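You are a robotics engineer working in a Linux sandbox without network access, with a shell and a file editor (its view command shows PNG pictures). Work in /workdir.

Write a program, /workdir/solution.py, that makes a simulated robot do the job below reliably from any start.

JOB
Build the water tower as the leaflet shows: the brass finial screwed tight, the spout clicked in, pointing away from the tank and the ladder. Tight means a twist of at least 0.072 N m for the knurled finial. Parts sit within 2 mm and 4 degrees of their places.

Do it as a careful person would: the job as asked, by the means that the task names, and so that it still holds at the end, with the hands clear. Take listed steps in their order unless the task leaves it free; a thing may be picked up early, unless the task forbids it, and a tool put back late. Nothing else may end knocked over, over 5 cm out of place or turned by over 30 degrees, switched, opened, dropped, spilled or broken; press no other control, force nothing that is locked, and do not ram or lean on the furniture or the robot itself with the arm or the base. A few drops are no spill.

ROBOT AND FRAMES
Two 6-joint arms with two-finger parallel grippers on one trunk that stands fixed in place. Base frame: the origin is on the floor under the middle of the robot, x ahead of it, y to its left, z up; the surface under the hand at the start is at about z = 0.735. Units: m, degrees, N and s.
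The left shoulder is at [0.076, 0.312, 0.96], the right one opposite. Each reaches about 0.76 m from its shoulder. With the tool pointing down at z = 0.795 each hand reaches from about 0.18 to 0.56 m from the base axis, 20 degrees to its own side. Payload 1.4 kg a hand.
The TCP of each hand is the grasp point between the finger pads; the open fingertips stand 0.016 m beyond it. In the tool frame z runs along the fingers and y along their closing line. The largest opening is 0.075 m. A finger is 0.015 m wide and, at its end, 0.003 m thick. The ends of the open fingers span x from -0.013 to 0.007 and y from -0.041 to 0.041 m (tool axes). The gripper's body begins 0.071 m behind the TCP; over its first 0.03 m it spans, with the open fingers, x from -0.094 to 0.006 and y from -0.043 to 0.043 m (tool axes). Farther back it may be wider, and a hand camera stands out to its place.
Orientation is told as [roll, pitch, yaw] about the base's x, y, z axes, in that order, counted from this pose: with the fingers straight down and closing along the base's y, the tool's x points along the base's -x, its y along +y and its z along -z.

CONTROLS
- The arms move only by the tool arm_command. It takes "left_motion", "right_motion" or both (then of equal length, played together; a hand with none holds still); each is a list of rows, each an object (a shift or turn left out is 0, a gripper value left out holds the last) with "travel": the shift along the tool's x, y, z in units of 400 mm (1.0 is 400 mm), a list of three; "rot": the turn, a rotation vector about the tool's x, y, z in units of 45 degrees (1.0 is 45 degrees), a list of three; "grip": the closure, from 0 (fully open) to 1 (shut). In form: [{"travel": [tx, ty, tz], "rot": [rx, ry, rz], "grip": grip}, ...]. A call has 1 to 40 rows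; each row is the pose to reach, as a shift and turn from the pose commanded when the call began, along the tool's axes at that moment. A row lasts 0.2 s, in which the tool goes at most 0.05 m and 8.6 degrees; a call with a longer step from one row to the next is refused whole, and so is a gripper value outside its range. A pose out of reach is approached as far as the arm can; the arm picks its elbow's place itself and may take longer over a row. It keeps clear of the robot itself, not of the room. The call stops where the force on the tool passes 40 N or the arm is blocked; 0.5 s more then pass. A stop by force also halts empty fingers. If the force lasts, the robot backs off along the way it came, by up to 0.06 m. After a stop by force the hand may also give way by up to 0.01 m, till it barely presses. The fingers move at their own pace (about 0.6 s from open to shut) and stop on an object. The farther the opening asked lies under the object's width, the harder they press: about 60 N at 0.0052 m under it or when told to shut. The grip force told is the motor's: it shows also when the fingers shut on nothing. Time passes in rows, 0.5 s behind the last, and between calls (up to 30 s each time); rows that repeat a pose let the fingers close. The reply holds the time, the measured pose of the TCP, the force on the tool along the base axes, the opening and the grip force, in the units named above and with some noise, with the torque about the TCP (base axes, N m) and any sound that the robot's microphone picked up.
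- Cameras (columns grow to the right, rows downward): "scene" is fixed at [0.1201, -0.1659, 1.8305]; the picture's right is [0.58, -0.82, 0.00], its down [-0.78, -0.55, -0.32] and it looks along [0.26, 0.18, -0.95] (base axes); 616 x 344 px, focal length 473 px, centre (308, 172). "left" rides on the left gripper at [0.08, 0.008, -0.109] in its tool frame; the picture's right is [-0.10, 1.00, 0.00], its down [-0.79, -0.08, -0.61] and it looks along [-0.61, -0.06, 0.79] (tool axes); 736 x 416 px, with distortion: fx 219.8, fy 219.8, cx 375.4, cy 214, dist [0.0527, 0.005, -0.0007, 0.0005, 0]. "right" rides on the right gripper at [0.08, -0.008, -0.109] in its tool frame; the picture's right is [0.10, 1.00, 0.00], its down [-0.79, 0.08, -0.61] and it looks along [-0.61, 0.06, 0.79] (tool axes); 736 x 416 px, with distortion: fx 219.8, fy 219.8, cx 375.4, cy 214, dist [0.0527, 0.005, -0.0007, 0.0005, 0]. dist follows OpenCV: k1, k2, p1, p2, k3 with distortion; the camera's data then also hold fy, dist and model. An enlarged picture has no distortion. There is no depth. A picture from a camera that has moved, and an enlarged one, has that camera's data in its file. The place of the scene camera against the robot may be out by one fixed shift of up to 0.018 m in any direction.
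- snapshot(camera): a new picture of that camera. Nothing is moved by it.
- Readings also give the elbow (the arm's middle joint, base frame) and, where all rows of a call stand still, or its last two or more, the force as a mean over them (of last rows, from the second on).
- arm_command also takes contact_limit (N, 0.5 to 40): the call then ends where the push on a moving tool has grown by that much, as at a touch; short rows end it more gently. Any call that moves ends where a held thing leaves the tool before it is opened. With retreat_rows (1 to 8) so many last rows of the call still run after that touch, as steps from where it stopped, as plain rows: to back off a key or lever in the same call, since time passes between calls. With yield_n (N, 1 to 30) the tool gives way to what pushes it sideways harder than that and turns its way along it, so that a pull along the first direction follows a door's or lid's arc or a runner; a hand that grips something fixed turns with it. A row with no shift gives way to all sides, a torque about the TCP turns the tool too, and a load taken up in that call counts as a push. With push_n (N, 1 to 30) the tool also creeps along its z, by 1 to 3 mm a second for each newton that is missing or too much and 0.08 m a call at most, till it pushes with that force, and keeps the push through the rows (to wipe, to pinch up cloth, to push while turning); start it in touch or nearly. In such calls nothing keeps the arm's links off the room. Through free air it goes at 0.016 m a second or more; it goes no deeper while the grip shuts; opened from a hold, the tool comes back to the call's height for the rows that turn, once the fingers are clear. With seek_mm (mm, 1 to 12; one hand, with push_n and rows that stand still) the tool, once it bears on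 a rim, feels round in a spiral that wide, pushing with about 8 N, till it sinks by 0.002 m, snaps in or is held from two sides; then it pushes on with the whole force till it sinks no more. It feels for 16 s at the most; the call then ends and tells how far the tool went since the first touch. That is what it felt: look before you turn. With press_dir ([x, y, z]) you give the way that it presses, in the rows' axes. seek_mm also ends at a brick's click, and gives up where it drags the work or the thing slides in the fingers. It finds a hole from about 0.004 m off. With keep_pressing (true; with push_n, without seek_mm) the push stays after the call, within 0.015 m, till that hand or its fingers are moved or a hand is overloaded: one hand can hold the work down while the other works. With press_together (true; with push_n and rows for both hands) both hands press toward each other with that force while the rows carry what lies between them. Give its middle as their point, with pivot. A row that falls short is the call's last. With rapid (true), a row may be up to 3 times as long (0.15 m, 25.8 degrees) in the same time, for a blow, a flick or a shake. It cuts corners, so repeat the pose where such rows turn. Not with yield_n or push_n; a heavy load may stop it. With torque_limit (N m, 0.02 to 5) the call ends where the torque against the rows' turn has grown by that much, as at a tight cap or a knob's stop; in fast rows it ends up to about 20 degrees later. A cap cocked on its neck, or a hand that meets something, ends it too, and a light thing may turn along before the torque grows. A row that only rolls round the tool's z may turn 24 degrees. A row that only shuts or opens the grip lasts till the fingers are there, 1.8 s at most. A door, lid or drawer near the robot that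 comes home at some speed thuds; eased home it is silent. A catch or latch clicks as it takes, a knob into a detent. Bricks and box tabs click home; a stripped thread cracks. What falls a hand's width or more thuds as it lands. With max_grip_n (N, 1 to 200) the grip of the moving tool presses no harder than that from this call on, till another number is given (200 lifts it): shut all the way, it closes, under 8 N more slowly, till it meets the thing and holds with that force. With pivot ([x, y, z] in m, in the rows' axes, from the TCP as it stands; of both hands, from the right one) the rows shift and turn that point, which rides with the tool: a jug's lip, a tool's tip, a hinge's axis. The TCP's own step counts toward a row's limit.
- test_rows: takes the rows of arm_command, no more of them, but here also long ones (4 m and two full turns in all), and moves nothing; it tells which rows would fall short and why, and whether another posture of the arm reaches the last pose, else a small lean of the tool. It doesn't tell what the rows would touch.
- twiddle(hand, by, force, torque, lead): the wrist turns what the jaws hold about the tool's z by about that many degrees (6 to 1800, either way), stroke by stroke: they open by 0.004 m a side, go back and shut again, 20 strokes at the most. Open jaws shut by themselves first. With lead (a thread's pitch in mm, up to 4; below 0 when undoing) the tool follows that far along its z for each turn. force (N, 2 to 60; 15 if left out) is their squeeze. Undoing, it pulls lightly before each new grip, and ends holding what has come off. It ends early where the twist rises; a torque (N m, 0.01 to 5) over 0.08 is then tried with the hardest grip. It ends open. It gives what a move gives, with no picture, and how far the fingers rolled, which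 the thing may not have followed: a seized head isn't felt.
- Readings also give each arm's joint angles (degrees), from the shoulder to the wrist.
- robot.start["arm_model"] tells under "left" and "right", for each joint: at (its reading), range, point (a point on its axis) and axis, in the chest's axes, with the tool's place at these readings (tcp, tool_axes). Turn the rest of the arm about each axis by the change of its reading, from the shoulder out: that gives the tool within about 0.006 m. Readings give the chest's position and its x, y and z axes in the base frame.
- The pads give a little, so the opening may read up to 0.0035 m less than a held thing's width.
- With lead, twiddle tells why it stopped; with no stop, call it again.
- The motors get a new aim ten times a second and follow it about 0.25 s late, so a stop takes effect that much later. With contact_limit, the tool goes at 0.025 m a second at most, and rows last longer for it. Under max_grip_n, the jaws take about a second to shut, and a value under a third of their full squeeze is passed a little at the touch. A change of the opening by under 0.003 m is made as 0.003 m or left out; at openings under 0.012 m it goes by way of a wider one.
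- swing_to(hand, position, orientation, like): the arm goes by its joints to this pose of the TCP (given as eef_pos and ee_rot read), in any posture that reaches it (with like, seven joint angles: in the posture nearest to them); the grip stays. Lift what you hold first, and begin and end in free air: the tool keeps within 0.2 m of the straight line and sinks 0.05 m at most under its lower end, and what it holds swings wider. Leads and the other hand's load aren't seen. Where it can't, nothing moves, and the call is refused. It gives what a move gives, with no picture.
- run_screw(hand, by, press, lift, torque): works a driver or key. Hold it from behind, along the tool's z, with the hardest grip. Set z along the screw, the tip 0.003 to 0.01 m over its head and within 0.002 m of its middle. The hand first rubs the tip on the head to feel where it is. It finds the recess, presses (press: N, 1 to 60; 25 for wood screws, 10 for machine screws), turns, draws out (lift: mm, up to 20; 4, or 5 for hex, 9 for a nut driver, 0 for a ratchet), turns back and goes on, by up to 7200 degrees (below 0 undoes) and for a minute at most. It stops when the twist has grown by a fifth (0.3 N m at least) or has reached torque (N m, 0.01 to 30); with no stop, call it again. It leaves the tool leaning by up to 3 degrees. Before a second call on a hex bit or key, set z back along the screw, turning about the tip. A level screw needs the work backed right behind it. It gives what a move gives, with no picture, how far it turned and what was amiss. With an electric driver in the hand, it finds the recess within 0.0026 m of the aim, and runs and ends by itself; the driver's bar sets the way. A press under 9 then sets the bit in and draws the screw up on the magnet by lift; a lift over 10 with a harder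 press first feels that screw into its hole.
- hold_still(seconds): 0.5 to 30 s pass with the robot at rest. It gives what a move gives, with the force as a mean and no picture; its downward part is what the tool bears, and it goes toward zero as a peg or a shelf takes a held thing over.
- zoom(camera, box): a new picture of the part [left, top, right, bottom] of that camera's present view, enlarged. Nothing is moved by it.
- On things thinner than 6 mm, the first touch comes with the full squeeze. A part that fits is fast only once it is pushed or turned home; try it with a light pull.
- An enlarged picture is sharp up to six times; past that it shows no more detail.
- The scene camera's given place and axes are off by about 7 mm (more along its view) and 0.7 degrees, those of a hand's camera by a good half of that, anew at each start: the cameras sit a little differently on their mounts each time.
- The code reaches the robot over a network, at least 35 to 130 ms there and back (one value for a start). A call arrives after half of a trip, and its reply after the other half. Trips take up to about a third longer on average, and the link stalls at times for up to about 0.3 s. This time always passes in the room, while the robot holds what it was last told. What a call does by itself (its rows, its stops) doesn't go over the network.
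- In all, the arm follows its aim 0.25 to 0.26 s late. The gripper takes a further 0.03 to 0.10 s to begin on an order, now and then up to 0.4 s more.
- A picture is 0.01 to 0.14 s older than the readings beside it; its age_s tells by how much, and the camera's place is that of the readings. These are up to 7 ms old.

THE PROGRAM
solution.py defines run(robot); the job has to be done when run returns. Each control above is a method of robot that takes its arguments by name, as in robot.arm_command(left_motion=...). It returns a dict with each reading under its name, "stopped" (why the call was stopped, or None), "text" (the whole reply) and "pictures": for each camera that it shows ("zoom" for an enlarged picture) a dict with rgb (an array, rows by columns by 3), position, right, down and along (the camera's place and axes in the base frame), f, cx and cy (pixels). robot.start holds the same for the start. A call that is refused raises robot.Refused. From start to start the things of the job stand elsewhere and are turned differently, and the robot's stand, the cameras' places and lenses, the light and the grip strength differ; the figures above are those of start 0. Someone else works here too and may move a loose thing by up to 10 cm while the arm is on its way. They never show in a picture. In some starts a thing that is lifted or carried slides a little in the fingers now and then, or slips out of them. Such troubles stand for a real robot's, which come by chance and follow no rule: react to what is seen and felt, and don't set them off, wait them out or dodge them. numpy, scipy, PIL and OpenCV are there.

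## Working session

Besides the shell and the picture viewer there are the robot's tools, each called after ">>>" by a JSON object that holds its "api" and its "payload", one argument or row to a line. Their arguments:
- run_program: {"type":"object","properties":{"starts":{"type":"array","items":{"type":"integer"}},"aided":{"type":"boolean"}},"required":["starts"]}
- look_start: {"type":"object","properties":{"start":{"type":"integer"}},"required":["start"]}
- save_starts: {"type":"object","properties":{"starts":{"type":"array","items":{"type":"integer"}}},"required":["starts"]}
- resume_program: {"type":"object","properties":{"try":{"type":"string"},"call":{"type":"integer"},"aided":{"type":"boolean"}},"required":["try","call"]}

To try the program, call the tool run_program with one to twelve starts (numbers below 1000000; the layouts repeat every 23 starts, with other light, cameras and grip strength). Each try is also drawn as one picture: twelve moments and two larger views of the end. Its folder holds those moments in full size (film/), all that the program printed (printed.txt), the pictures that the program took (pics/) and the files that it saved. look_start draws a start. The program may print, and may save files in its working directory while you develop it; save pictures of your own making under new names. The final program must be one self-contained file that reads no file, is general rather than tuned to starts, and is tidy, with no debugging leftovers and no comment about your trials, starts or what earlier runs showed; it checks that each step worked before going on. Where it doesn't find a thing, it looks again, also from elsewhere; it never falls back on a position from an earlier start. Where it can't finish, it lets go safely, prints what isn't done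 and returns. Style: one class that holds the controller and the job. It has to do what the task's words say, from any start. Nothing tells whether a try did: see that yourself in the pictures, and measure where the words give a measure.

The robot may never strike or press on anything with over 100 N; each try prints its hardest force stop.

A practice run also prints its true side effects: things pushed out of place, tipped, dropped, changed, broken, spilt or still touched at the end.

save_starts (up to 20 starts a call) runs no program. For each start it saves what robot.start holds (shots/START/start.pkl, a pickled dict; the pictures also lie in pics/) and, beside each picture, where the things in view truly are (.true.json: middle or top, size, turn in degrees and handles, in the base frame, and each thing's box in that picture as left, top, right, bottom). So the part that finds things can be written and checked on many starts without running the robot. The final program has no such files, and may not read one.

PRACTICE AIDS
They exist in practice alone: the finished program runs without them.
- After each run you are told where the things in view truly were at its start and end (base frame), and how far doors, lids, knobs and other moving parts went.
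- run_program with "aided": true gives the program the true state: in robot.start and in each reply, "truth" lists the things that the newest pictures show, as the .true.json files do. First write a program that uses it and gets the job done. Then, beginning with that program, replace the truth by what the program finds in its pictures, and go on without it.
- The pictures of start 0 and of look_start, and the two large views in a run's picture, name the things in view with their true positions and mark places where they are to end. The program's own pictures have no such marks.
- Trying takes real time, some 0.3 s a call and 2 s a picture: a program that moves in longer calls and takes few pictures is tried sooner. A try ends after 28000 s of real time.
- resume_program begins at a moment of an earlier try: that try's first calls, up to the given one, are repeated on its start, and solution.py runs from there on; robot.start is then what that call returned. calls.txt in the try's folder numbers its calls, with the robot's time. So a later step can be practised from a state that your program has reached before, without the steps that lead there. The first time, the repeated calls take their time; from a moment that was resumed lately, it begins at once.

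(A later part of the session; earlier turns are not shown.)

```bash
cd /workdir && cat src/h5_fasten.py src/h6_job.py; cat offline.py t23.py t20.py mont.py
```

```text
    # ------------------------------------------------------------ screwing and clicking

    def free_turn(self, hand, tool, width, obstacles):
        """Tool poses along the longest clockwise stroke about the rod that the arm can make from this one."""
        tools = np.array([spin(EZ, -degrees) @ tool for degrees in np.arange(0, STROKE, 3.9)])
        q = self.joints(hand, tools)
        fine = (joint_room(hand.links, q) > 5) & (np.abs(np.diff(q, axis=0, prepend=q[:1])).max(1) < 9 * DEG)
        q = q[:np.argmin(np.r_[fine, False])]
        rooms = self.clearances(hand, hand_solid(width), q, obstacles) if len(q) else ()
        return tools[:len(list(itertools.takewhile(lambda room: room > 0, rooms)))]

    def start_thread(self, hand):
        """Sets the finial on the rod's tip and gives it its first turn."""
        part = hand.part
        for attempt in range(8):
            aside = self.rng.normal(0, 0.5 * MM, 2) * (attempt > 1)
            self.lower(hand, (ROD_TOP + 4) * MM)
            target = self.steer(hand, shift(*aside, (ROD_TOP + 3) * MM), True)
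            self.lower(hand, (THREAD_START - 3) * MM)
            self.measure(hand, target, True)
            foot = self.held_pose(hand)[:3, 3] / MM
            if foot[2] < THREAD_START + 1 and np.linalg.norm(foot[:2]) < 1.5:
                stroke = self.free_turn(hand, self.aimed(hand), hand.width, self.obstacles(hand, part))
                if len(stroke) > 1:
                    self.glide(hand, stroke[1:16])
                return shift(z=THREAD_START * MM)
        raise RuntimeError("the finial does not go onto the rod")

    def plan_stroke(self, part):
        """The hand that can turn the finial farthest in one stroke, and its poses for a finial at height zero."""
        obstacles, found = self.obstacles(None, part), []
        for hand, tilt, azimuth in itertools.product(self.hands.values(), (30, 40, 50), range(-10, 130, 10)):
            grasp = shift(z=9 * MM) @ leaning(azimuth, tilt) @ shift(1 * MM, 0, -11.5 * MM)
            tools = self.free_turn(hand, part.pose @ inv(pose(part.pose[:3, :3])) @ grasp, opening_for(17 * MM), obstacles)
            if len(tools) > 12:
                room = joint_room(hand.links, self.joints(hand, tools)).min()
                found.append((len(tools) + min(room, 20) / 3 - tilt / 10, hand, grasp, len(tools)))
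        if not found:
            raise RuntimeError("no room to turn the finial")
        _, hand, grasp, count = max(found, key=lambda row: row[0])
        return hand, np.array([spin(EZ, -3.9 * k) @ grasp for k in range(count)])

    def see_finial(self, hand, part):
        """The finial's height on the rod."""
        roof = self.named("roof")
        view, _ = self.register(hand, self.around(part, part.pose, self.around(roof, roof.pose)), True)
        if not self.refit(part, [view], spread((0.7, 0.7, 1.5), (1, 1, 0.1))) or not on_rod(part.pose):
            raise RuntimeError("the finial is not seen on the rod")
        return part.pose[2, 3]

    def stroke(self, hand, tools, squeeze):
        """Grips the finial, turns it along these poses and goes back; gives the turn made before the twist rose."""
        self.trim(hand, tools[0], 0.7 * MM)
        self.set_jaws(hand, 0.0, squeeze)
        if abs(hand.width - 14.5 * MM) > 2 * MM:
            raise RuntimeError("the fingers miss the finial")
        stopped = self.glide(hand, shift(z=-1.2 * MM) @ tools[1:], torque_limit=TWIST)["stopped"]
        row = np.argmin([np.linalg.norm(gap(self.tool(hand), tool)[3:]) for tool in tools])
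        self.set_jaws(hand, opening_for(17 * MM))
        self.glide(hand, tools[row::-1])
        return 3.9 * row if stopped else None

    def screw(self, part):
        """Turns the finial down the rod, stroke by stroke, until it is home and resists the twist asked for."""
        hand, tools = self.plan_stroke(part)
        hand.span = 17 * MM
        self.park(self.other(hand))
        self.set_jaws(hand, opening_for(hand.span))
        self.go(hand, backed_off(shift(z=part.pose[2, 3]) @ tools[0], HOVER))
        self.look(hand, BASE.corners)
        self.glide(hand, [shift(z=self.see_finial(hand, part)) @ tools[0]], 5 * MM)
        heights, tight = [], 0
        while tight < 2:
            heights.append(self.see_finial(hand, part))
            idle = sum(height < heights[-1] + 0.3 * MM for height in heights)
            if idle > 9:
                raise RuntimeError("the finial does not come tight")
            turn = self.stroke(hand, shift(z=heights[-1]) @ tools, 30.0 if idle < 5 else 60.0)
            tight += turn is not None and heights[-1] < part.seat[2, 3] + 1 * MM
        part.fast = True
        self.glide(hand, [backed_off(self.tool(hand), HOVER)])
        self.inspect(hand, part, True)

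    def click_home(self, hand, target):
        """Presses the spout into its pocket, harder and harder, until it clicks."""
        self.set_jaws(hand, 0.0, 60.0)
        for force in (6, 12, 18, 24, 30):
            if self.clicks:
                break
            self.bear(hand, [(target, -force * EZ)], 1.5 * MM)
        self.bear(hand, [(target, 0 * EZ)], 3 * MM)
        hand.part.fast = self.clicks > 0
    # ------------------------------------------------------------ the job

    def advance(self, part):
        """Makes the next move that brings the part nearer to its seat."""
        hand = self.holder(part)
        if part.pose is None:
            self.search([part])
            if part.pose is None:
                raise RuntimeError(f"the {part.kind.name} is not to be seen")
        elif hand and self.started(part):
            target = least_spun(part.kind, self.seat_of(part), self.held_pose(hand))
            self.set_down(hand, part, self.stations(part, False)[0], target)
        elif part.kind.name == "finial" and self.started(part):
            self.screw(part)
        else:
            hand, station, tool, width = self.plan(part)
            if hand.part:
                self.put(hand, part, station, tool)
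            else:
                self.pick(hand, part, station, tool, width)

    def recover(self, part):
        """After a setback, draws the hands back from the work and finds out where the part is."""
        for hand in self.hands.values():
            if hand.part and hand.width < hand.span - min(4 * MM, 0.7 * hand.span):
                part.pose, hand.part = self.held_pose(hand), None
                self.set_jaws(hand, opening_for(hand.span))
                self.glide(hand, [backed_off(self.tool(hand), 20 * MM)])
                self.find_again(hand, part)
            elif hand.part and self.started(part):
                self.release(hand, self.held_pose(hand))
                self.inspect(hand, part, True)
            elif hand.part:
                self.glide(hand, [shift(z=12 * MM) @ self.tool(hand)], 4 * MM)
            elif hand.grip == 1:
                self.set_jaws(hand, opening_for(hand.span))
                self.glide(hand, [backed_off(self.tool(hand), HOVER)], 5 * MM)

    def install(self, part):
        """Takes the part to its seat, however many grasps and new beginnings that takes."""
        setback = None
        for _ in range(30):
            try:
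                if setback:
                    self.recover(part)
                self.advance(part)
                setback = None
            except RuntimeError as trouble:
                setback = trouble
                print(f"Setback: {trouble}")
            if part.fitted:
                return
        raise RuntimeError(f"the {part.kind.name} could not be fitted")
from dev import *
def true_pose(n,c,yaw,tilt):
    P=shift(*c)@spin(EZ,yaw)
    if n=='spout': return P@shift(0.0155,0.022)@pose(np.c_[EZ,-EX,-EY])
    if n=='finial': return settled(KINDS[n],P@shift(0,0.0125)@pose(np.c_[EX,EZ,-EY]))
    z=-0.009 if c[2]<0.025 and n=='shaft' else 0
    return shift(c[0],c[1],z)@spin(EZ,yaw+(90 if n=='deck' else 0))
def make(i):
    s=pickle.load(open(f'shots/{i}/start.pkl','rb')); O,T=truth_of(i)
    b=TowerBuilder(SimpleNamespace(start=s)); b.stand=shift(*-O)
    for n,c,y,t in T:
        if n not in('leg','ladder'): b.named(n).pose=true_pose(n,c,y,t)
    for h in b.hands.values():
        side=1 if h.name=='left' else -1
        h.q=backward(h.links,(shift(0.25,side*0.47,1.0)@leaning(side*40,15))[None])[0]
    return b
def desc(T):
    az=heading(np.cross(T[:3,1],EZ)); a=np.array([np.cos(az*DEG),np.sin(az*DEG),0])
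    return f"az{az:.0f}/t{np.arctan2(T[:3,2]@a,-T[2,2])/DEG:.0f}"+(f"/l{np.arcsin(T[2,1])/DEG:.0f}" if abs(T[2,1])>0.05 else '')
def simulate(b,only=None):
    out=[]
    for p in b.parts:
        t=time.time(); s=''
        if only is None or p.kind.name in only:
          try:
            for k in range(5):
                h,st,T,w=b.plan(p); h.part=p; h.hold=inv(T)@p.pose; h.span=w
                h2,st,T2,w=b.plan(p); h.part=None; p.pose=T2@h.hold
                s+=f" {h.name[0]}:{desc(T)}>{desc(T2)}"+(f" w{w*1000:.0f}" if p.kind.name in('ladder','spout') else '')+(f" h{inv(h.hold)[2,3]*1000:.0f}" if st.seat else f"@{st.pose[0,3]*1000:.0f},{st.pose[1,3]*1000:.0f}")
                if st.seat: break
          except RuntimeError as e: s+=' FAIL '+str(e)
          out.append(f"{p.kind.name}{s} ({time.time()-t:.0f}s)")
        for h in b.hands.values(): h.part=None
        p.pose=b.seat_of(p) if p.kind.name!='leg' or p.pose[2,3]<0.004 else p.pose; p.fitted=True
    return out
if __name__=='__main__':
    for i in eval(sys.argv[1]):
        b=make(i); print(i,-b.stand[:2,3],' | '.join(simulate(b,sys.argv[2:] or None)),flush=True)
from offline import *
import offline
def sim(b,names):
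    out=[]
    for p in b.parts:
        t=time.time(); s=''
        if p.kind.name in names:
          try:
            for k in range(5):
                h,st,T,w=b.plan(p); h.part=p; h.hold=inv(T)@p.pose; h.span=w
                bi=max(bite(f,inv(h.hold)) for f in [p.kind.faces[np.abs(p.kind.widths-w).argmin()]] for f in [carry(tw,f) for tw in p.kind.twins])
                fl=wall_clearance(hand_solid(opening_for(w)),T[None],[np.array([[0,0,1,-ground(p.pose[:3,3])]])])[0]/MM
                h2,st,T2,w=b.plan(p); h.part=None; p.pose=T2@h.hold
                s+=f" {h.name[0]}:{desc(T)}>{desc(T2)} b{bi:.1f} f{fl:.1f}"+(f" w{w*1000:.0f}" if p.kind.name in('ladder','spout') else '')+('' if st.seat else f"@{st.pose[0,3]*1000:.0f},{st.pose[1,3]*1000:.0f}")
                if st.seat: break
          except RuntimeError as e: s+=' FAIL '+str(e)
          out.append(f"{p.kind.name}{s} ({time.time()-t:.0f}s)")
        for h in b.hands.values(): h.part=None
        p.pose=b.seat_of(p); p.fitted=True
    return out
for i in eval(sys.argv[1]):
    b=make(i); print(i,-b.stand[:2,3].round(3),' | '.join(sim(b,sys.argv[2:])),flush=True)
from debug import *
def load(f):
    b=TowerBuilder.__new__(TowerBuilder); b.__dict__.update(pickle.load(open(f,'rb')))
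    for p in b.parts: p.kind=KINDS[p.kind]
    return b
if __name__=='__main__':
  for f,hn,foot,lag,F in [('0515_plan_roof','right',shift(0,0,.156)@spin(EZ,15),[7.9,4.8,10.2,1.5,-2.2,-.1],[1.4,-.1,8.6]),
                        ('0515_plan_roof','right',shift(0,0,.156)@spin(EZ,15),[2.9,2,6.5,.7,-1,-.3],[-.8,-.7,4.5]),
                        ('0272_plan_leg','left',shift(-.021,.023,.012),[5.7,-1.5,6.3,0,-1.5,.5],[-2.8,-1.1,6.7]),
                        ('0272_plan_leg','left',shift(-.021,.023,.012),[3,0,5.7,-.1,-1.5,.4],[-5.7,4.8,7.3]),
                        ('0097_plan_shaft','right',shift(0,0,.012)@spin(EZ,-90),[1.8,-.7,5.8,-.5,-1,-.5],[-11,-1.7,10.2]),
                        ('0375_plan_deck','right',shift(-.027,-.216,0)@spin(EZ,-165),[-.7,1,3.8,.1,.5,0],[-.9,.5,10.8])]:
    b=load(f'runs/013_start8/states/{f}.pkl'); h=b.hands[hn]
    q=b.joints(h,foot@inv(h.hold)); T,P,A=forward(h.links,q); T,P,A=T[0],P[0],A[0]
    J=np.c_[np.cross(A,T[:3,3]-P),A].T
    dq=np.linalg.solve(J,np.array(lag)*U6); ft=(T@h.hold)[:3,3]
    Jf=np.cross(A,ft-P).T
    print(f,desc(T),'dq',(dq/DEG).round(2),'tau',(Jf.T@F).round(2))
    print('   ',*[ (lambda d:(d/d[2]).round(2))(Jf@(np.array([1,1,1,r,r,r])*(Jf.T@EZ))) for r in (1,2,4,8)])
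import cv2, glob, numpy as np, sys
def mont(fs,cols=2,out='/workdir/view/a.png',scale=1.0,gamma=1.0):
    ims=[cv2.imread(f) if isinstance(f,str) else f for f in fs]
    if scale!=1: ims=[cv2.resize(i,None,fx=scale,fy=scale,interpolation=cv2.INTER_AREA if scale<1 else cv2.INTER_CUBIC) for i in ims]
    H=max(i.shape[0] for i in ims);W=max(i.shape[1] for i in ims)
    ims=[cv2.copyMakeBorder(i,0,H-i.shape[0],0,W-i.shape[1],0) for i in ims]
    for i,f in zip(ims,fs):
        if isinstance(f,str): cv2.putText(i,f.split('/')[-1][:-4],(3,14),0,0.5,(0,255,255),1)
    while len(ims)%cols: ims.append(ims[0]*0)
    im=np.vstack([np.hstack(ims[k:k+cols]) for k in range(0,len(ims),cols)])
    if gamma!=1: im=(255*(im/255.)**gamma).astype(np.uint8)
    cv2.imwrite(out,im)
if __name__=='__main__':
    a=sys.argv[1:]; kw={}
    while a and '=' in a[0]:
        k,v=a.pop(0).split('='); kw[k]=v if k=='out' else eval(v)
    mont(a,**kw)
```

```bash
cd /workdir && ls runs/020_start12/states | head -60 | tr '\n' ' '; echo; grep -E "STROKE|SETBACK|PLAN" runs/020_start12/log.txt | awk -F'[][]' '$2>=520' | head -70
```

```text
0044_shaft.pkl 0049_shaft.pkl 0054_shaft.pkl 0058_shaft.pkl 0063_shaft.pkl 0077_shaft.pkl 0093_shaft.pkl 0173_leg.pkl 0185_leg.pkl 0209_leg.pkl 0223_leg.pkl 0257_leg.pkl 0269_leg.pkl 0312_leg.pkl 0325_leg.pkl 0346_deck.pkl 0360_deck.pkl 0363_deck.pkl 0424_tank.pkl 0438_tank.pkl 0481_roof.pkl 0496_roof.pkl 0521_finial.pkl 0535_finial.pkl 0559_finial.pkl 0685_finial.pkl 0708_finial.pkl 0732_finial.pkl 0755_finial.pkl 0781_finial.pkl 0804_finial.pkl 0827_finial.pkl 0851_finial.pkl 0873_finial.pkl 0896_finial.pkl 0921_finial.pkl 0945_finial.pkl 0965_finial.pkl 0989_finial.pkl 1009_finial.pkl 1034_finial.pkl 1056_finial.pkl 1079_finial.pkl 1099_finial.pkl 1120_finial.pkl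 1142_finial.pkl 1165_finial.pkl 1185_finial.pkl 1208_finial.pkl 1228_finial.pkl 1250_finial.pkl 1271_finial.pkl 1297_end.pkl 
[521] PLAN finial right take az-78/t-10 (-153.9,-235.9,9.4;t90.0,y101.6) w15 0.8s
[535] PLAN finial right put az60/t80 (0.0,0.0,149.0;t0.0,y0.0) w15 0.1s
[575] STROKE z152.37 36 30.0 None
[583] STROKE z151.96 36 30.0 None
[590] STROKE z151.58 36 30.0 None
[595] STROKE z151.24 36 30.0 None
[600] STROKE z150.96 36 30.0 None
[605] STROKE z150.62 36 30.0 None
[610] STROKE z150.39 36 30.0 None
[615] STROKE z150.13 36 30.0 None
[620] STROKE z149.87 36 30.0 None
[626] STROKE z149.53 36 30.0 None
[634] STROKE z149.29 36 30.0 None
[640] STROKE z148.98 36 30.0 None
[649] STROKE z148.82 36 30.0 None
[657] STROKE z148.55 36 30.0 None
[664] STROKE z148.42 36 30.0 None
[669] STROKE z148.19 36 30.0 None
[678] STROKE z148.06 36 30.0 3.9
[683] STROKE z148.07 36 30.0 0.0
[700] STROKE z148.17 36 30.0 11.7
[706] STROKE z148.01 36 30.0 11.7
[723] STROKE z148.07 36 30.0 11.7
[730] STROKE z148.03 36 30.0 11.7
[744] STROKE z148.08 36 30.0 19.5
[753] STROKE z148.03 36 30.0 15.6
[770] STROKE z148.17 36 30.0 19.5
[779] STROKE z148.04 36 30.0 3.9
[796] STROKE z148.11 36 30.0 15.6
[802] STROKE z148.09 36 30.0 15.6
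[816] STROKE z148.12 36 30.0 39.0
[825] STROKE z148.10 36 30.0 0.0
[840] STROKE z148.13 36 30.0 3.9
[849] STROKE z148.10 36 30.0 0.0
[865] STROKE z148.16 36 30.0 0.0
[871] STROKE z148.03 36 30.0 0.0
[888] STROKE z148.14 36 30.0 3.9
[894] STROKE z148.06 36 30.0 0.0
[911] STROKE z148.17 36 30.0 3.9
[919] STROKE z148.12 36 30.0 3.9
[936] STROKE z148.23 36 30.0 3.9
[943] STROKE z148.11 36 30.0 3.9
[957] STROKE z148.08 36 30.0 3.9
[963] STROKE z148.06 36 30.0 3.9
[980] STROKE z148.13 36 30.0 0.0
[987] STROKE z148.12 36 30.0 3.9
[1001] STROKE z148.10 36 30.0 3.9
[1007] STROKE z148.12 36 30.0 3.9
[1024] STROKE z148.15 36 30.0 3.9
[1032] STROKE z148.08 36 30.0 3.9
[1047] STROKE z148.18 36 30.0 3.9
[1054] STROKE z148.13 36 30.0 3.9
[1071] STROKE z148.08 36 30.0 3.9
[1077] STROKE z148.15 36 30.0 3.9
[1091] STROKE z148.16 36 30.0 3.9
[1097] STROKE z148.22 36 30.0 3.9
[1111] STROKE z148.21 36 30.0 3.9
[1118] STROKE z148.24 36 30.0 3.9
[1133] STROKE z148.08 36 30.0 3.9
[1140] STROKE z148.12 36 30.0 3.9
[1154] STROKE z148.14 36 30.0 3.9
[1163] STROKE z148.12 36 30.0 3.9
[1177] STROKE z148.13 36 30.0 3.9
[1183] STROKE z148.08 36 30.0 3.9
[1199] STROKE z148.23 36 30.0 3.9
[1206] STROKE z148.20 36 30.0 3.9
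[1220] STROKE z148.20 36 30.0 3.9
[1226] STROKE z148.17 36 30.0 3.9
[1240] STROKE z148.16 36 30.0 3.9
[1248] STROKE z148.05 36 30.0 3.9
```

```bash
cd /workdir && ls runs/020_start3/fits | sed -n 30,50p | tr '\n' ' '; echo; awk -F'[][]' '$2>=118 && $2<=136' runs/020_start3/log.txt | cut -c1-190; python3 mont.py cols=2 runs/020_start3/fits/0128_040_refit.jpg runs/020_start3/fits/0131_041_refit.jpg runs/020_start3/pics/151_left.png runs/020_start3/pics/158_left.png
```

```text
0084_030_measure.jpg 0109_031_register.jpg 0109_032_check_hold.jpg 0110_033_register.jpg 0110_034_measure.jpg 0117_035_check_hold.jpg 0122_036_register.jpg 0123_037_register.jpg 0123_038_refit.jpg 0123_039_refit.jpg 0128_040_refit.jpg 0131_041_refit.jpg 0138_042_identify.jpg 
[118] lower r n3 lag [-0.1  0.2  2.4  0.1  0.  -0. ] F [0.8 0.2 1.6] w17.2 part (-0.8,0.2,8.8;t0.5,y-0.1)
[119] set_jaws r n1 lag [ 0.7 -0.4  2.1  0.1 -0.1 -0. ] F [-0.3  0.   1.5] w25.2 tcp [-3.1 -0.3 50.6]
[120] release r n4 lag [ 1.8  2.3 -0.4  0.5 -0.3  0.4] F [ 4.3  2.6 -2.3] w25.2 tcp [-9.2  2.6 63.7]
[121] release r n4 lag [ 0.5  2.4 -0.2  0.5 -0.2  0.4] F [ 2.8  0.9 -0.9] w25.2 tcp [-24.6   2.8  90.4]
[122]   fit register 0.96/406 [-1.1  1.3  1.   0.1 -0.1 -0. ] sd [0.2 0.1 0.1 0.1 0.1 0.1]
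[123]   fit register 0.93/428 [-0.4  0.8 -0.   0.   0.  -0.1] sd [0.3 0.4 0.3 0.1 0.1 0.1]
[123]   fit refit 0.94/322 [-0.1  0.3 -0.4 -0.1 -0.   0.3] sd [0.1 0.1 0.1 0.2 0.2 0.7]
[123] PLAN leg left take az0/t45 (25.0,155.0,0.0;t0.0,y0.0) w8 1.8s
[124] travel r n28 lag [ 0.3 -0.  -3.8  0.3 -0.2 -0.3] F [-1.1  2.5 -0.7] w25.2 tcp [-264.8 -453.2  258.7]
[125] set_jaws l n1 lag [ 1.   0.1  0.8 -0.   0.   0.1] F [0.  0.  0.9] w15.1 tcp [ -6.1 132.2 162.6]
[126] travel l n24 lag [-0.9 -1.1  0.7 -0.1  0.1 -0.3] F [1. 0. 2.] w15.1 tcp [  0.6 153.9  81.4]
[128]   fit look 0.82/856 [ 0.2  2.9  0.9  0.2 -0.  -0.4] sd [0.1 0.2 0.2 0.  0.1 0.1]
[128]   fit refit 0.83/225 [ 2.8 -0.1 -0.3 -0.1 -1.8 -0. ] sd [0.6 0.  0.2 0.1 0.5 0.5]
[129] pick l n4 lag [ 0.8  0.   0.6 -0.1  0.3  0.2] F [ 0.7 -1.1  1.6] w15.1 tcp [ 16.2 155.   53. ]
[130] pick l n4 lag [-1.2  0.9  0.4 -0.1  0.3  0.1] F [-3.6  1.7  1.9] w15.1 tcp [ 20.1 155.8  40.1]
[131]   fit look 0.94/388 [ 0.9  1.2  0.4 -0.   0.1  0.4] sd [0.1 0.2 0.2 0.  0.1 0.1]
[131]   fit refit 0.16/176 [ 1.7  1.7  1.3 -0.4 -0.1 -0.5] sd [0.4 0.1 0.1 0.1 0.3 0.6]
[132] pick l n6 lag [ 1.2 -0.2 -0.8 -0.4 -0.2 -0.5] F [ 4.9 -0.2 -1. ] w15.1 tcp [  4.7 154.7  79.2]
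[133]   fit look 0.81/436 [-1.  -1.  -0.  -0.1 -0.2 -0.5] sd [0.2 0.3 0.2 0.  0.1 0.1]
[134] travel l n10 lag [ 1.8  0.9  2.4  0.1 -0.3 -0.4] F [-5.1  2.9  0. ] w15.1 tcp [-27.6 122.7 138.8]
[135]   fit look 0.78/440 [ 0.7  0.5  0.2 -0.1  0.3 -0.1] sd [0.3 0.3 0.3 0.  0.1 0.1]
[136]   fit identify 0.18/191 [ 4.1  0.3  0.9 -0.1  0.6  3.8] sd [1.5 1.3 0.6 0.8 0.9 2. ]
[136]   fit identify 0.33/183 [ 4.5  3.   2.2  0.5  6.2 -8.3] sd [1.6 1.4 0.7 0.3 0.9 0.7]
[136]   fit identify 0.12/190 [-1.1 -0.  -0.5 -1.   0.2  9. ] sd [1.5 1.3 0.7 0.9 0.7 1.1]
[136]   fit identify 0.16/190 [-4.1 -3.  -1.8  1.4 -0.6 -0.6] sd [1.5 1.3 0.7 0.9 0.6 0.9]
[136]   fit identify 0.16/189 [ 3.7  0.6  1.1 -1.7 -0.4 -4.4] sd [1.6 1.3 0.7 0.5 0.8 1.2]
```

View /workdir/view/a.png

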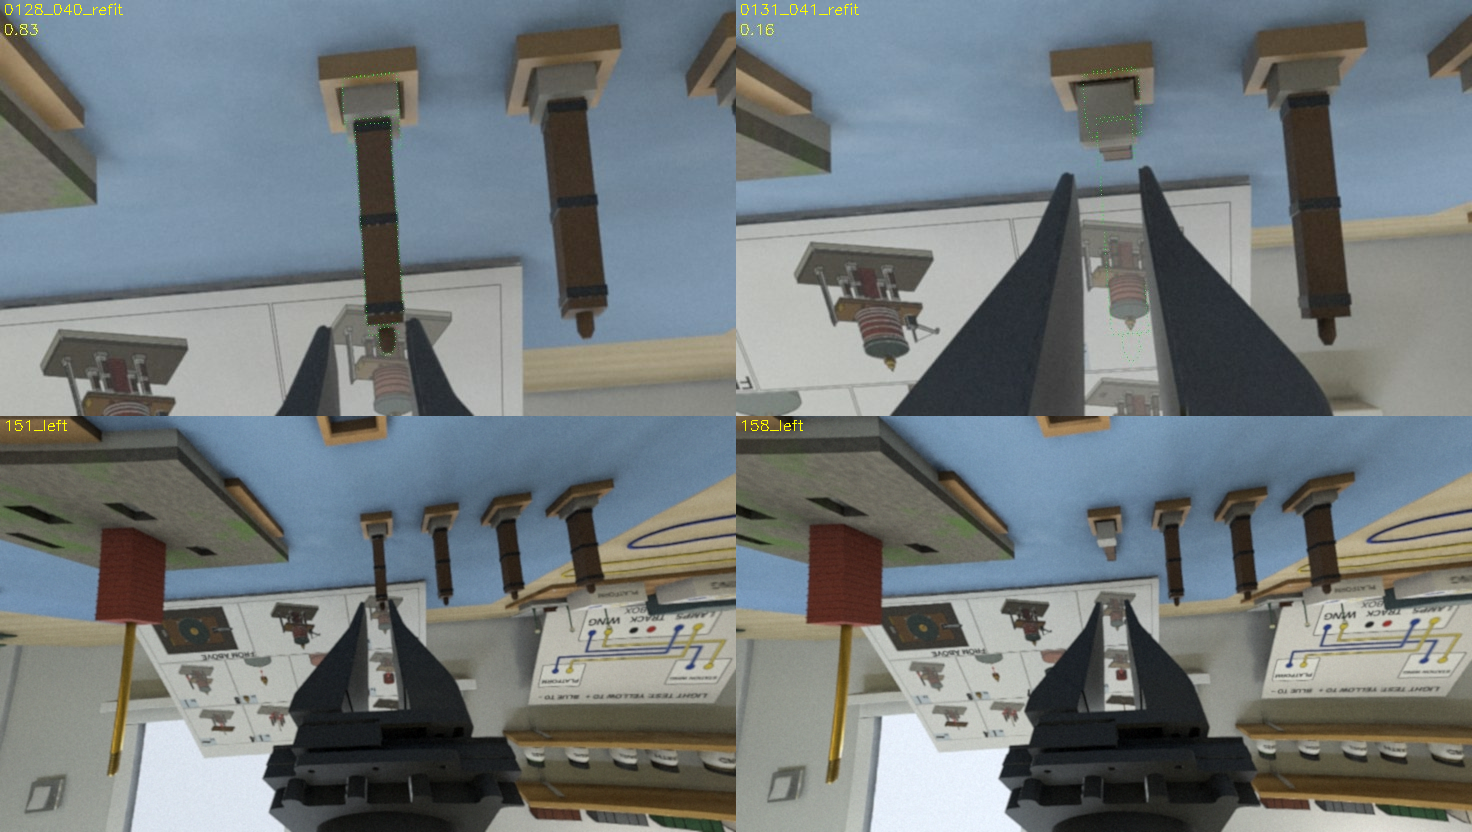

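```bash
cd /workdir && for s in 2 3 5 12; do d=runs/020_start$s; echo $s $(stat -c %y $d/states/$(ls $d/states | head -1) | cut -c12-19) $(stat -c %y $d/states/$(ls $d/states | tail -1) | cut -c12-19) $(ls $d/states | tail -1) $(ls $d/pics/*.png | wc -l); done; stat -c '%y %n' runs/020_start12/states/0521* runs/020_start12/states/0685*; tail -3 runs/020_start12/calls.txt | cut -c1-200; sed -n '521p;685p' runs/020_start12/calls.txt | cut -c1-200; awk -F'[][]' '$2>=78 && $2<=92' runs/020_start5/log.txt | cut -c1-190; sed -n '85,89p' runs/020_start5/calls.txt | cut -c1-400
```

```text
2 00:44:50 01:15:01 0747_end.pkl 313
3 00:45:12 00:47:58 0138_leg.pkl 62
5 00:44:39 01:08:03 0539_end.pkl 242
12 00:44:37 01:53:48 1297_end.pkl 382
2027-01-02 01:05:36.728383004 +0000 runs/020_start12/states/0521_finial.pkl
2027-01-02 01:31:34.068457454 +0000 runs/020_start12/states/0685_finial.pkl
1295 1941.1 s arm_command
1296 1943.0 s arm_command
1297 1943.1 s zoom
521 785.7 s zoom
685 1259.4 s zoom
[78] lower l n2 lag [-0.7  0.8  1.9 -0.1 -0.4  0.1] F [-0.2  0.3  1.4] w17.6 part (-0.6,0.4,141.1;t0.3,y89.9)
[79] lower l n2 lag [-1.1 -0.7  1.2 -0.  -0.2 -0. ] F [0.6 0.7 0.8] w17.6 part (-1.0,-1.1,135.9;t0.3,y89.8)
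[80] lower l n3 lag [-1.3  0.5  0.9 -0.  -0.3  0.1] F [-2.2  1.8  1.4] w17.6 part (-1.2,0.1,126.7;t0.3,y89.9)
[81] lower l n3 lag [-0.7  1.3  0.1 -0.1 -0.4  0.1] F [ 0.7 -1.6  0.8] w17.6 part (-0.5,0.9,116.8;t0.3,y89.9)
[82] lower l n3 lag [-0.2  1.3  1.6 -0.1 -0.4  0.2] F [-2.   2.9  0.7] w17.6 part (-0.1,0.8,109.3;t0.3,y90.0)
[83] lower l n3 lag [-1.5  0.1  1.4 -0.  -0.3  0.1] F [-0.2 -0.8  2.7] w17.6 part (-1.5,-0.1,100.1;t0.3,y89.9)
[84] lower l n3 lag [ 0.4  0.5  1.9 -0.1 -0.4  0.1] F [-0.9  1.   1.7] w17.6 part (0.5,0.1,91.5;t0.3,y89.9)
[85] lower l n3 lag [-0.   0.1  2.4 -0.1 -0.4  0.1] F [1.7 0.3 1.6] w17.6 part (0.1,-0.2,83.1;t0.3,y89.9)
[86] lower l n3 lag [-0.6 -0.   2.  -0.1 -0.3  0.1] F [0.7 0.4 1.3] w17.6 part (-0.6,-0.3,73.7;t0.3,y89.9)
[87] lower l n3 lag [0. 0. 0. 0. 0. 0.] F [-0.2  0.5  1.9] w17.6 part (-0.5,0.7,67.0;t0.3,y89.9)
[87] SETBACK shaft the left hand was stopped: out of reach ['advance', 'put', 'set_down', 'enter', 'slide_down', 'lower', 'glide', 'play', 'play']
[88] set_jaws l n1 lag [ 0.2 -0.5  0.7 -0.1 -0.   0. ] F [-1.4  2.8  0.6] w25.6 tcp [ -4.2  -0.1 107.1]
[89] release l n3 lag [ 1.7 -1.2 -0.8  0.   0.2 -0.3] F [ 2.8 -4.1 -1.9] w25.6 tcp [ -9.6  -0.9 119. ]
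[90] release l n4 lag [ 1.1 -1.8 -2.7  0.2  0.2 -0.3] F [ 0.7 -0.7 -2.3] w25.6 tcp [-24.   -1.4 143.7]
[91]   fit register 0.78/347 [-0.1 -0.2  0.2  0.  -0.1 -0. ] sd [0.3 0.6 0.5 0.1 0.  0.1]
[92]   fit register 0.77/244 [-1.9 -1.7  1.1  0.3 -0.   0.1] sd [0.6 0.1 0.3 0.  0.2 0.1]
[92]   fit refit 0.31/402 [ 1.8 -2.7 -1.4  4.9  1.9 -0.6] sd [0.  0.1 0.  0.1 0.1 0.3]
85 120.0 s arm_command
86 121.2 s arm_command
87 122.5 s arm_command
88 123.5 s arm_command
89 124.7 s arm_command
```

```bash
cd /workdir && awk -F'[][]' '$2>=488 && $2<=506' runs/020_start2/log.txt | cut -c1-170 | head -40; ls runs/020_start2/fits | awk -F_ '$1>=495 && $1<=506' | tr '\n' ' '; awk -F'[][]' '$2>=683 && $2<=686' runs/020_start12/log.txt | cut -c1-170;  ls runs/020_start12/fits | awk -F_ '$1>=679 && $1<=686' | tr '\n' ' '
```

```text
[488] lower r n2 lag [ 1.3  1.5  1.4  0.  -0.3 -0. ] F [0.5 0.4 1.7] w51.8 part (1.4,0.3,140.6;t0.2,y15.1)
[489] lower r n2 lag [ 1.5  1.3  0.9  0.  -0.3 -0. ] F [0.9 0.7 1.5] w51.8 part (1.5,0.1,135.5;t0.2,y15.1)
[490] lower r n3 lag [ 1.6  1.2  1.   0.  -0.3 -0. ] F [0.7 1.3 1. ] w51.8 part (1.7,-0.1,126.6;t0.2,y15.1)
[491] lower r n3 lag [ 1.6  1.2  1.6  0.  -0.3 -0.1] F [ 0.3 -0.8  1.5] w51.8 part (1.6,-0.2,118.2;t0.2,y15.0)
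[492] lower r n3 lag [ 1.6  1.3  1.7  0.1 -0.3 -0.1] F [0.7 0.5 1.6] w51.8 part (1.5,-0.1,109.3;t0.2,y15.1)
[493] lower r n3 lag [ 1.8  1.   1.1  0.1 -0.3 -0.1] F [-0.4  1.   1.8] w51.8 part (1.7,-0.5,99.8;t0.2,y15.1)
[494] lower r n3 lag [ 2.1  1.1  1.1  0.1 -0.3 -0.1] F [0.8 1.  0.8] w51.8 part (1.9,-0.4,90.8;t0.2,y15.1)
[495] lower r n2 lag [ 1.8  1.5  0.4  0.1 -0.1 -0. ] F [-0.4  0.2  0.3] w51.8 part (1.5,-0.1,84.4;t0.1,y15.1)
[496] lower r n5 lag [ 2.1  1.4  1.3  0.1 -0.3 -0.1] F [ 0.7 -0.6  1.5] w51.8 part (1.8,-0.2,78.8;t0.2,y15.1)
[497] set_jaws r n1 lag [ 2.   1.4 -0.1  0.2 -0.3 -0. ] F [-3.7 -0.3  0.3] w60.7 tcp [ -2.3  -3.  103.1]
[498] release r n4 lag [ 1.5  1.2 -2.1  0.1 -0.1 -0. ] F [ 3.6  1.2 -1.1] w60.7 tcp [ -5.2  -4.4 116.4]
[499] release r n4 lag [ 1.8  0.3 -2.6  0.1 -0.3 -0.3] F [ 2.1  1.1 -1.5] w60.7 tcp [-13.7 -10.5 144.2]
[500]   fit register 0.88/445 [ 0.2 -0.8  1.   0.  -0.1 -0.1] sd [0.2 0.1 0.2 0.1 0.1 0.1]
[501]   fit register 0.17/450 [ 1.3  0.8 -2.1 -0.  -0.1 -0.1] sd [0.2 0.3 0.1 0.  0.1 0.1]
[501]   fit register 0.30/450 [-5.7 -1.   2.4 -0.2 -0.4 -0.7] sd [0.2 0.3 0.1 0.  0.1 0.1]
[501]   fit refit 0.50/392 [-0.6 -0.4 -0.1 -0.1  0.4 -0.8] sd [0.1 0.1 0.1 0.1 0.1 1.8]
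[502]   fit look 0.75/425 [ 0.6  0.   0.  -0.1  0.1  0.1] sd [0.3 0.3 0.4 0.1 0.1 0.1]
[503] travel l n26 lag [ 3.   1.6 -2.1 -0.2 -0.5 -0.6] F [2.4 1.6 1. ] w74.9 tcp [-270.9  555.8  244.1]
[504] travel r n11 lag [ 1.2  1.5 -2.1  0.   0.1  0. ] F [ 0.5  0.  -2. ] w60.7 tcp [-108.7  -22.   137.9]
[505]   fit look 0.79/433 [-0.2  0.9  0.  -0.1 -0.  -0. ] sd [0.4 0.4 0.4 0.  0.1 0.1]
[506] travel r n18 lag [-0.8  0.6 -1.8 -0.2 -0.1 -0.3] F [ 2.3 -1.   1.1] w60.7 tcp [-266.3 -351.3  258.1]
0500_270_register.jpg 0501_271_register.jpg 0501_272_register.jpg 0501_273_refit.jpg 0501_274_refit.jpg [683] stroke r n1 lag [ 0.2  0.3  0.3 -0.1 -0.3  0.2] F [-4.  -0.5 -0.7] w24.2 tcp [ -0.9  -6.2 166.9]
[683] STROKE z148.07 36 30.0 0.0
[684] screw r n6 lag [-0.1  0.5 -2.1 -0.3  0.2 -0.1] F [-0.5  0.3 -1.8] w24.2 tcp [ -3.2 -17.1 208.3]
[685]   fit register 0.92/182 [ 0.3  0.5  0.3  0.  -0.3  0.8] sd [0.1 0.2 0.3 0.1 0.1 0.2]
[685]   fit refit 0.88/171 [ 0.  -0.2 -0.3  1.   0.3  0.2] sd [0.1 0.6 0.5 0.4 0.2 1.8]
[686] set_jaws r n1 lag [ 0.3  0.  -1.  -0.4  0.1 -0.2] F [ 0.   0.7 -1.8] w24.2 tcp [ -3.  -18.1 209.1]
0679_262_register.jpg 0679_263_refit.jpg 0685_264_register.jpg 0685_265_refit.jpg 
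```

```bash
cd /workdir && python3 mont.py cols=2 runs/020_start2/fits/0500_270_register.jpg runs/020_start2/fits/0501_272_register.jpg runs/020_start12/fits/0679_262_register.jpg runs/020_start12/fits/0685_264_register.jpg runs/020_start12/fits/0679_263_refit.jpg runs/020_start12/fits/0685_265_refit.jpg; awk -F'[][]' '$2>=470 && $2<=487' runs/020_start2/log.txt | grep -E "fit|watch|travel" | cut -c1-150
```

```text
[471]   fit look 0.82/534 [ 0.1  0.6 -0.1 -0.1  0.2 -0.1] sd [0.4 0.2 0.4 0.  0.1 0.1]
[471]   fit check_hold 0.85/169 [-1.3 -0.5  0.1  0.3 -0.  -0.1] sd [0.4 0.3 0.2 0.1 0.1 0.3]
[473] travel l n26 lag [ 1.2  0.9 -0.8  0.2  0.4  0.4] F [-1.7  1.1  1.8] w74.9 tcp [-46.   93.7 168.3]
[474]   fit look 0.16/249 [-0.  -0.5  1.4  0.1 -0.  -0.1] sd [0.5 0.6 0.5 0.1 0.1 0.1]
[474]   fit look 0.42/305 [-4.4  0.1  6.6  0.4  0.1 -1.2] sd [0.7 0.7 0.6 0.1 0.1 0.1]
[475]   fit register 0.12/450 [ 0.5  1.5 -1.3  0.2 -0.  -0.2] sd [0.2 0.3 0.1 0.1 0.1 0.1]
[475]   fit register 0.23/450 [-4.  -2.4  3.7  0.7  0.6 -1. ] sd [0.3 0.3 0.2 0.1 0.1 0.1]
[478]   fit register 0.94/245 [-0.4 -0.4  0.2  0.1 -0.1 -0.1] sd [0.5 0.3 0.4 0.1 0.2 0.2]
[478]   fit check_hold 0.82/158 [-1.4 -0.6  0.2  0.3  0.  -0. ] sd [0.5 0.4 0.2 0.1 0.2 0.3]
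[479]   fit register 0.04/46 [-1.  -0.4 -0.3 -0.   0.1 -0. ] sd [0.8 0.9 0.5 0.2 0.2 0.4]
[479]   fit measure 0.52/170 [ 1.3  0.9  0.1  0.1 -0.3  0. ] sd [0.1 0.3 0.1 0.1 0.1 0. ]
```

View /workdir/view/a.png

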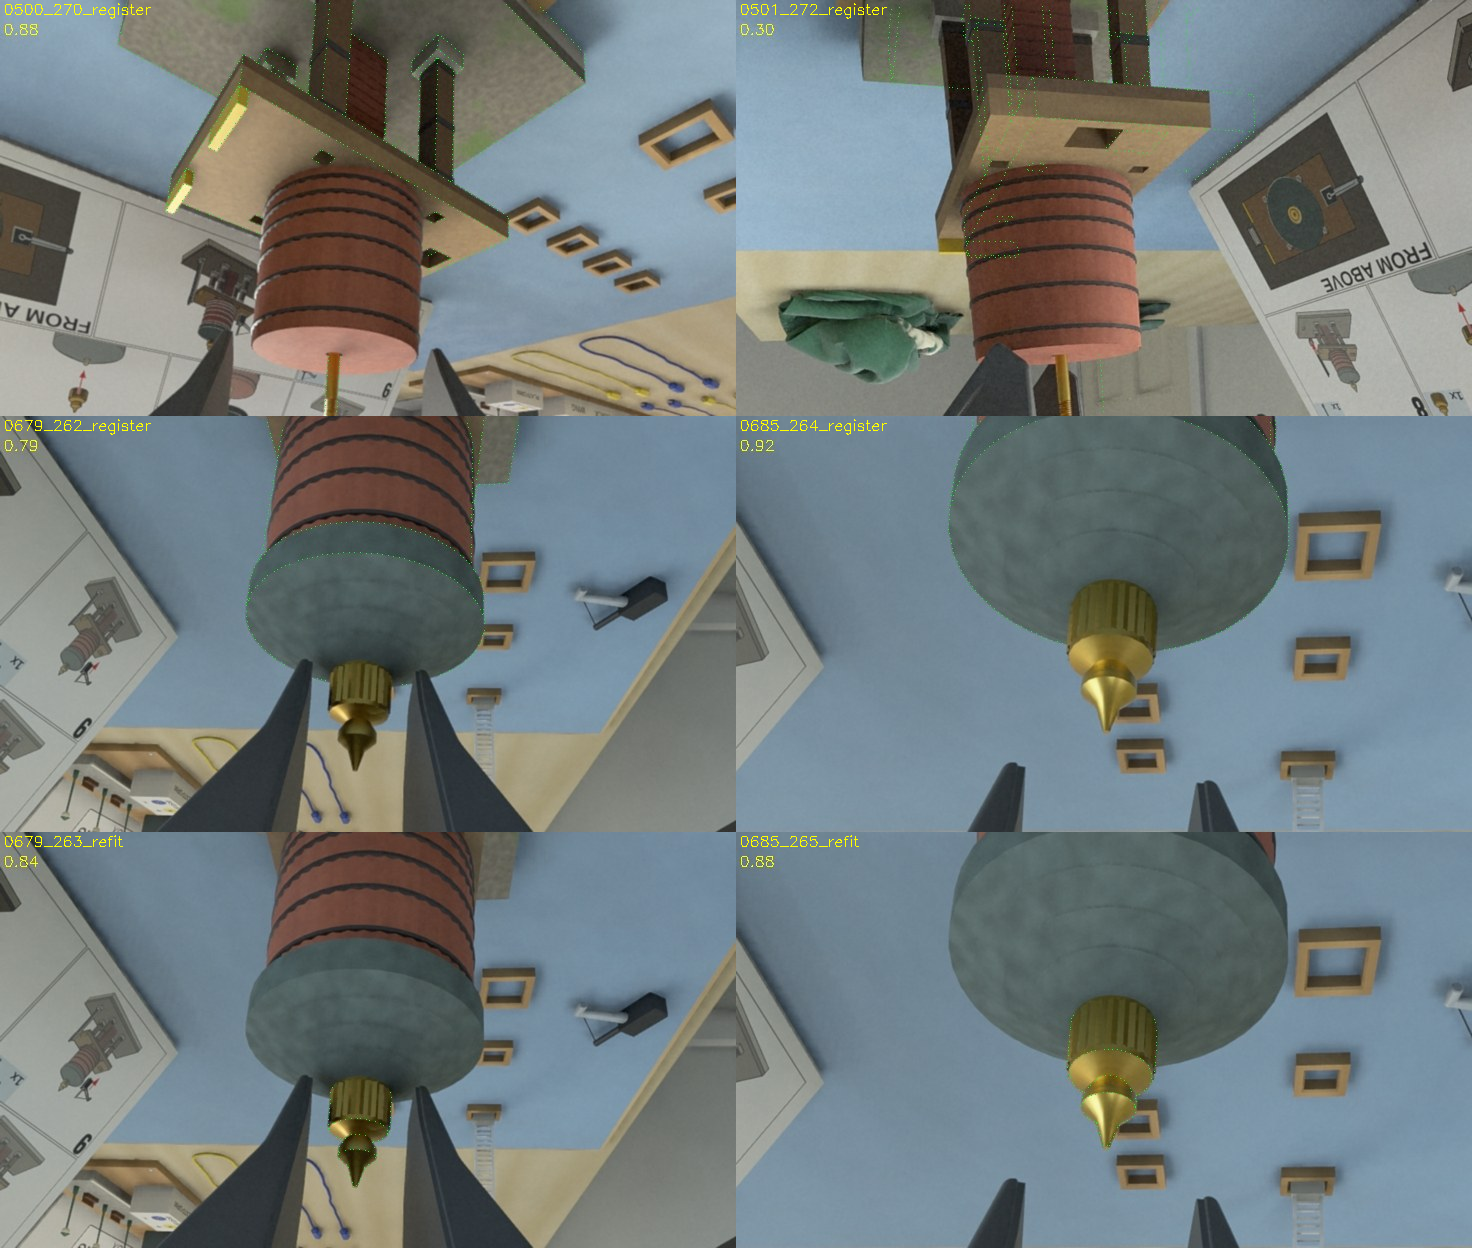

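```bash
cd /workdir && ls runs/020_start2/fits | grep -E "_look" | tr '\n' ' '; grep -E "fit look|travel l" runs/020_start2/log.txt | grep -A1 "travel l" | grep -v "^--" | cut -c1-135 | awk -F'[][]' '$2<480' | paste - - | sed 's/lag \[[^]]*\] F \[[^]]*\]//; s/sd.*//' | cut -c1-150; python3 mont.py cols=2 runs/020_start2/fits/0474*
```

```text
0023_005_look.jpg 0023_006_look.jpg 0029_007_look.jpg 0029_008_look.jpg 0032_009_look.jpg 0032_010_look.jpg 0134_051_look.jpg 0134_052_look.jpg 0134_053_look.jpg 0134_054_look.jpg 0135_056_look.jpg 0135_057_look.jpg 0146_065_look.jpg 0146_066_look.jpg 0146_067_look.jpg 0146_068_look.jpg 0150_070_look.jpg 0150_071_look.jpg 0150_072_look.jpg 0150_073_look.jpg 0154_075_look.jpg 0154_076_look.jpg 0154_077_look.jpg 0154_078_look.jpg 0157_080_look.jpg 0157_081_look.jpg 0163_083_look.jpg 0163_084_look.jpg 0167_086_look.jpg 0167_087_look.jpg 0253_133_look.jpg 0253_134_look.jpg 0253_135_look.jpg 0253_136_look.jpg 0257_138_look.jpg 0257_139_look.jpg 0257_140_look.jpg 0257_141_look.jpg 0260_143_look.jpg 0260_144_look.jpg 0262_146_look.jpg 0262_147_look.jpg 0267_152_look.jpg 0267_153_look.jpg 0267_154_look.jpg 0267_155_look.jpg 0271_157_look.jpg 0271_158_look.jpg 0271_159_look.jpg 0271_160_look.jpg 0274_162_look.jpg 0274_163_look.jpg 0280_165_look.jpg 0280_166_look.jpg 0284_168_look.jpg 0284_169_look.jpg 0474_262_look.jpg 0474_263_look.jpg 0543_275_look.jpg 0543_276_look.jpg 0584_277_look.jpg 0584_278_look.jpg 0625_279_look.jpg 0625_280_look.jpg 0665_281_look.jpg 0665_282_look.jpg 0706_283_look.jpg 0706_284_look.jpg 0747_285_look.jpg 0747_286_look.jpg [3] travel l n12  w74.9 tcp [-251.9  588.5  253.8]	[8]   fit look 0.79/885 [17.9 -3.8 -3.8 -1.1  0.6  2.6] 
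[19] travel l n22  w74.9 tcp [-114.7  131.5  223. ]	[23]   fit look 0.45/872 [  3.9  -6.3 -12.8  -5.2  -7.4  -2.2] 
[24] travel l n13  w74.9 tcp [-23.9 222.4 229.6]	[26]   fit look 0.86/874 [ 6.1 -1.9  2.4  0.7  0.7  1.6] 
[27] travel l n16  w74.9 tcp [-92.8 130.2 232.2]	[29]   fit look 0.35/890 [ 0.6 -1.5 -0.3  0.4 -0.4  0.1] 
[30] travel l n7  w74.9 tcp [-156.6   72.8  244.6]	[32]   fit look 0.25/893 [ 1.3 -2.7  2.5 -0.2  0.7 -0.3] 
[33] travel l n25  w74.9 tcp [-280.   552.1  249. ]	[35]   fit look 0.85/427 [-0.7  0.4 -2.1  0.2  0.1  0. ] 
[41] travel l n21  w74.9 tcp [-54.1 221.5 154.3]	[42]   fit look 0.79/431 [ 4.  -1.2  1.1  0.2  0.4  0.3] 
[47] travel l n21  w74.9 tcp [-286.3  552.5  249.9]	[49]   fit look 0.77/401 [ 1.   2.9  0.4 -0.2 -0.   0.2] 
[70] travel l n28  w74.9 tcp [-12.9 132.1 163.2]	[71]   fit look 0.85/423 [ 2.1 -1.1  2.   0.  -0.1  0. ] 
[132] travel l n21  w16.8 tcp [ -1.8 154.8  92.5]	[134]   fit look 0.19/853 [ 3.4 -3.1  1.8  0.   0.4  0.2] 
[139] travel l n9  w16.8 tcp [-30.2 130.8 136.8]	[140]   fit look 0.85/443 [-2.2 -1.4  1.2  0.4  0.5 -0.1] 
[144] travel l n9  w16.8 tcp [ -2.1 153.8  94.3]	[146]   fit look 0.26/854 [-0.6 -3.9  2.2  0.   0.2  0.8] 
[148] travel l n8  w16.8 tcp [ -9.  148.5  99.9]	[150]   fit look 0.29/854 [ 0.5 -5.8  1.9  0.7  0.3  0.2] 
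[152] travel l n7  w16.8 tcp [-15.9 149.   92.4]	[154]   fit look 0.22/864 [-0.5  0.3  1.7  0.3  0.3  0.1] 
[165] travel l n21  w7.4 part (23.1,38.3,57.0;t0.5,y-89.5)	[167]   fit look 0.18/692 [ 0.4  0.9 -0.9  0.  -0.5  0.1] 
[207] travel l n31  w15.4 tcp [-276.7  561.5  248.8]	[211]   fit look 0.87/864 [ 0.9 -1.3 -0.3  0.1  0.1 -0.2] 
[225] travel l n33  w74.9 tcp [-110.3  -35.2   93.8]	[226]   fit look 0.54/441 [-6.3 -3.  -3.2  0.2 -0.9 -0.3] 
[251] travel l n20  w14.9 tcp [ -0.5 246.3  71.4]	[253]   fit look 0.26/863 [ 0.7 -0.1 -0.9 -0.2  0.5  0.3] 
[255] travel l n13  w14.9 tcp [ -7.4 241.6  69.4]	[257]   fit look 0.26/860 [ 2.5 -2.7  1.1  0.4  0.8  0.2] 
[265] travel l n12  w14.9 tcp [-19.5 240.1  72.5]	[267]   fit look 0.30/865 [ 2.7 -3.   1.6  0.5  0.8  0. ] 
[269] travel l n11  w14.9 tcp [-28.  244.   72.2]	[271]   fit look 0.27/864 [ 2.  -2.2  0.9  0.3  0.7  0.3] 
[282] travel l n12  w7.7 part (-35.3,21.5,55.7;t0.4,y-0.7)	[284]   fit look 0.48/507 [-3.5 -0.4 -1.6  0.5 -0.1  0.4] 
[351] travel l n36  w15.6 tcp [ 24.6 317.1  78.1]	[353]   fit look 0.84/838 [-0.3 -0.1 -0.7  0.2 -0.4  0.4] 
[362] travel l n38  w7.4 part (-37.5,-23.2,55.7;t0.4,y90.3)	[364]   fit look 0.52/539 [-3.8 -0.5  1.6  0.2 -0.3  0.4] 
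[393] travel l n36  w15.6 tcp [-273.3  556.4  244. ]	[397]   fit look 0.93/81 [-0.7 -0.3 -0.6 -0.   0.1 -0.1] 
[411] travel l n28  w74.9 tcp [-14.   93.9 181.7]	[412]   fit look 0.77/292 [-0.6 -1.3  1.4  0.  -0.4  0.4] 
[455] travel l n28  w74.9 tcp [-270.6  554.6  243.6]	[459]   fit look 0.86/478 [ 1.2  1.9 -0.  -0.2 -0.2  0.1] 
[473] travel l n26  w74.9 tcp [-46.   93.7 168.3]	[474]   fit look 0.16/249 [-0.  -0.5  1.4  0.1 -0.  -0.1] 
```

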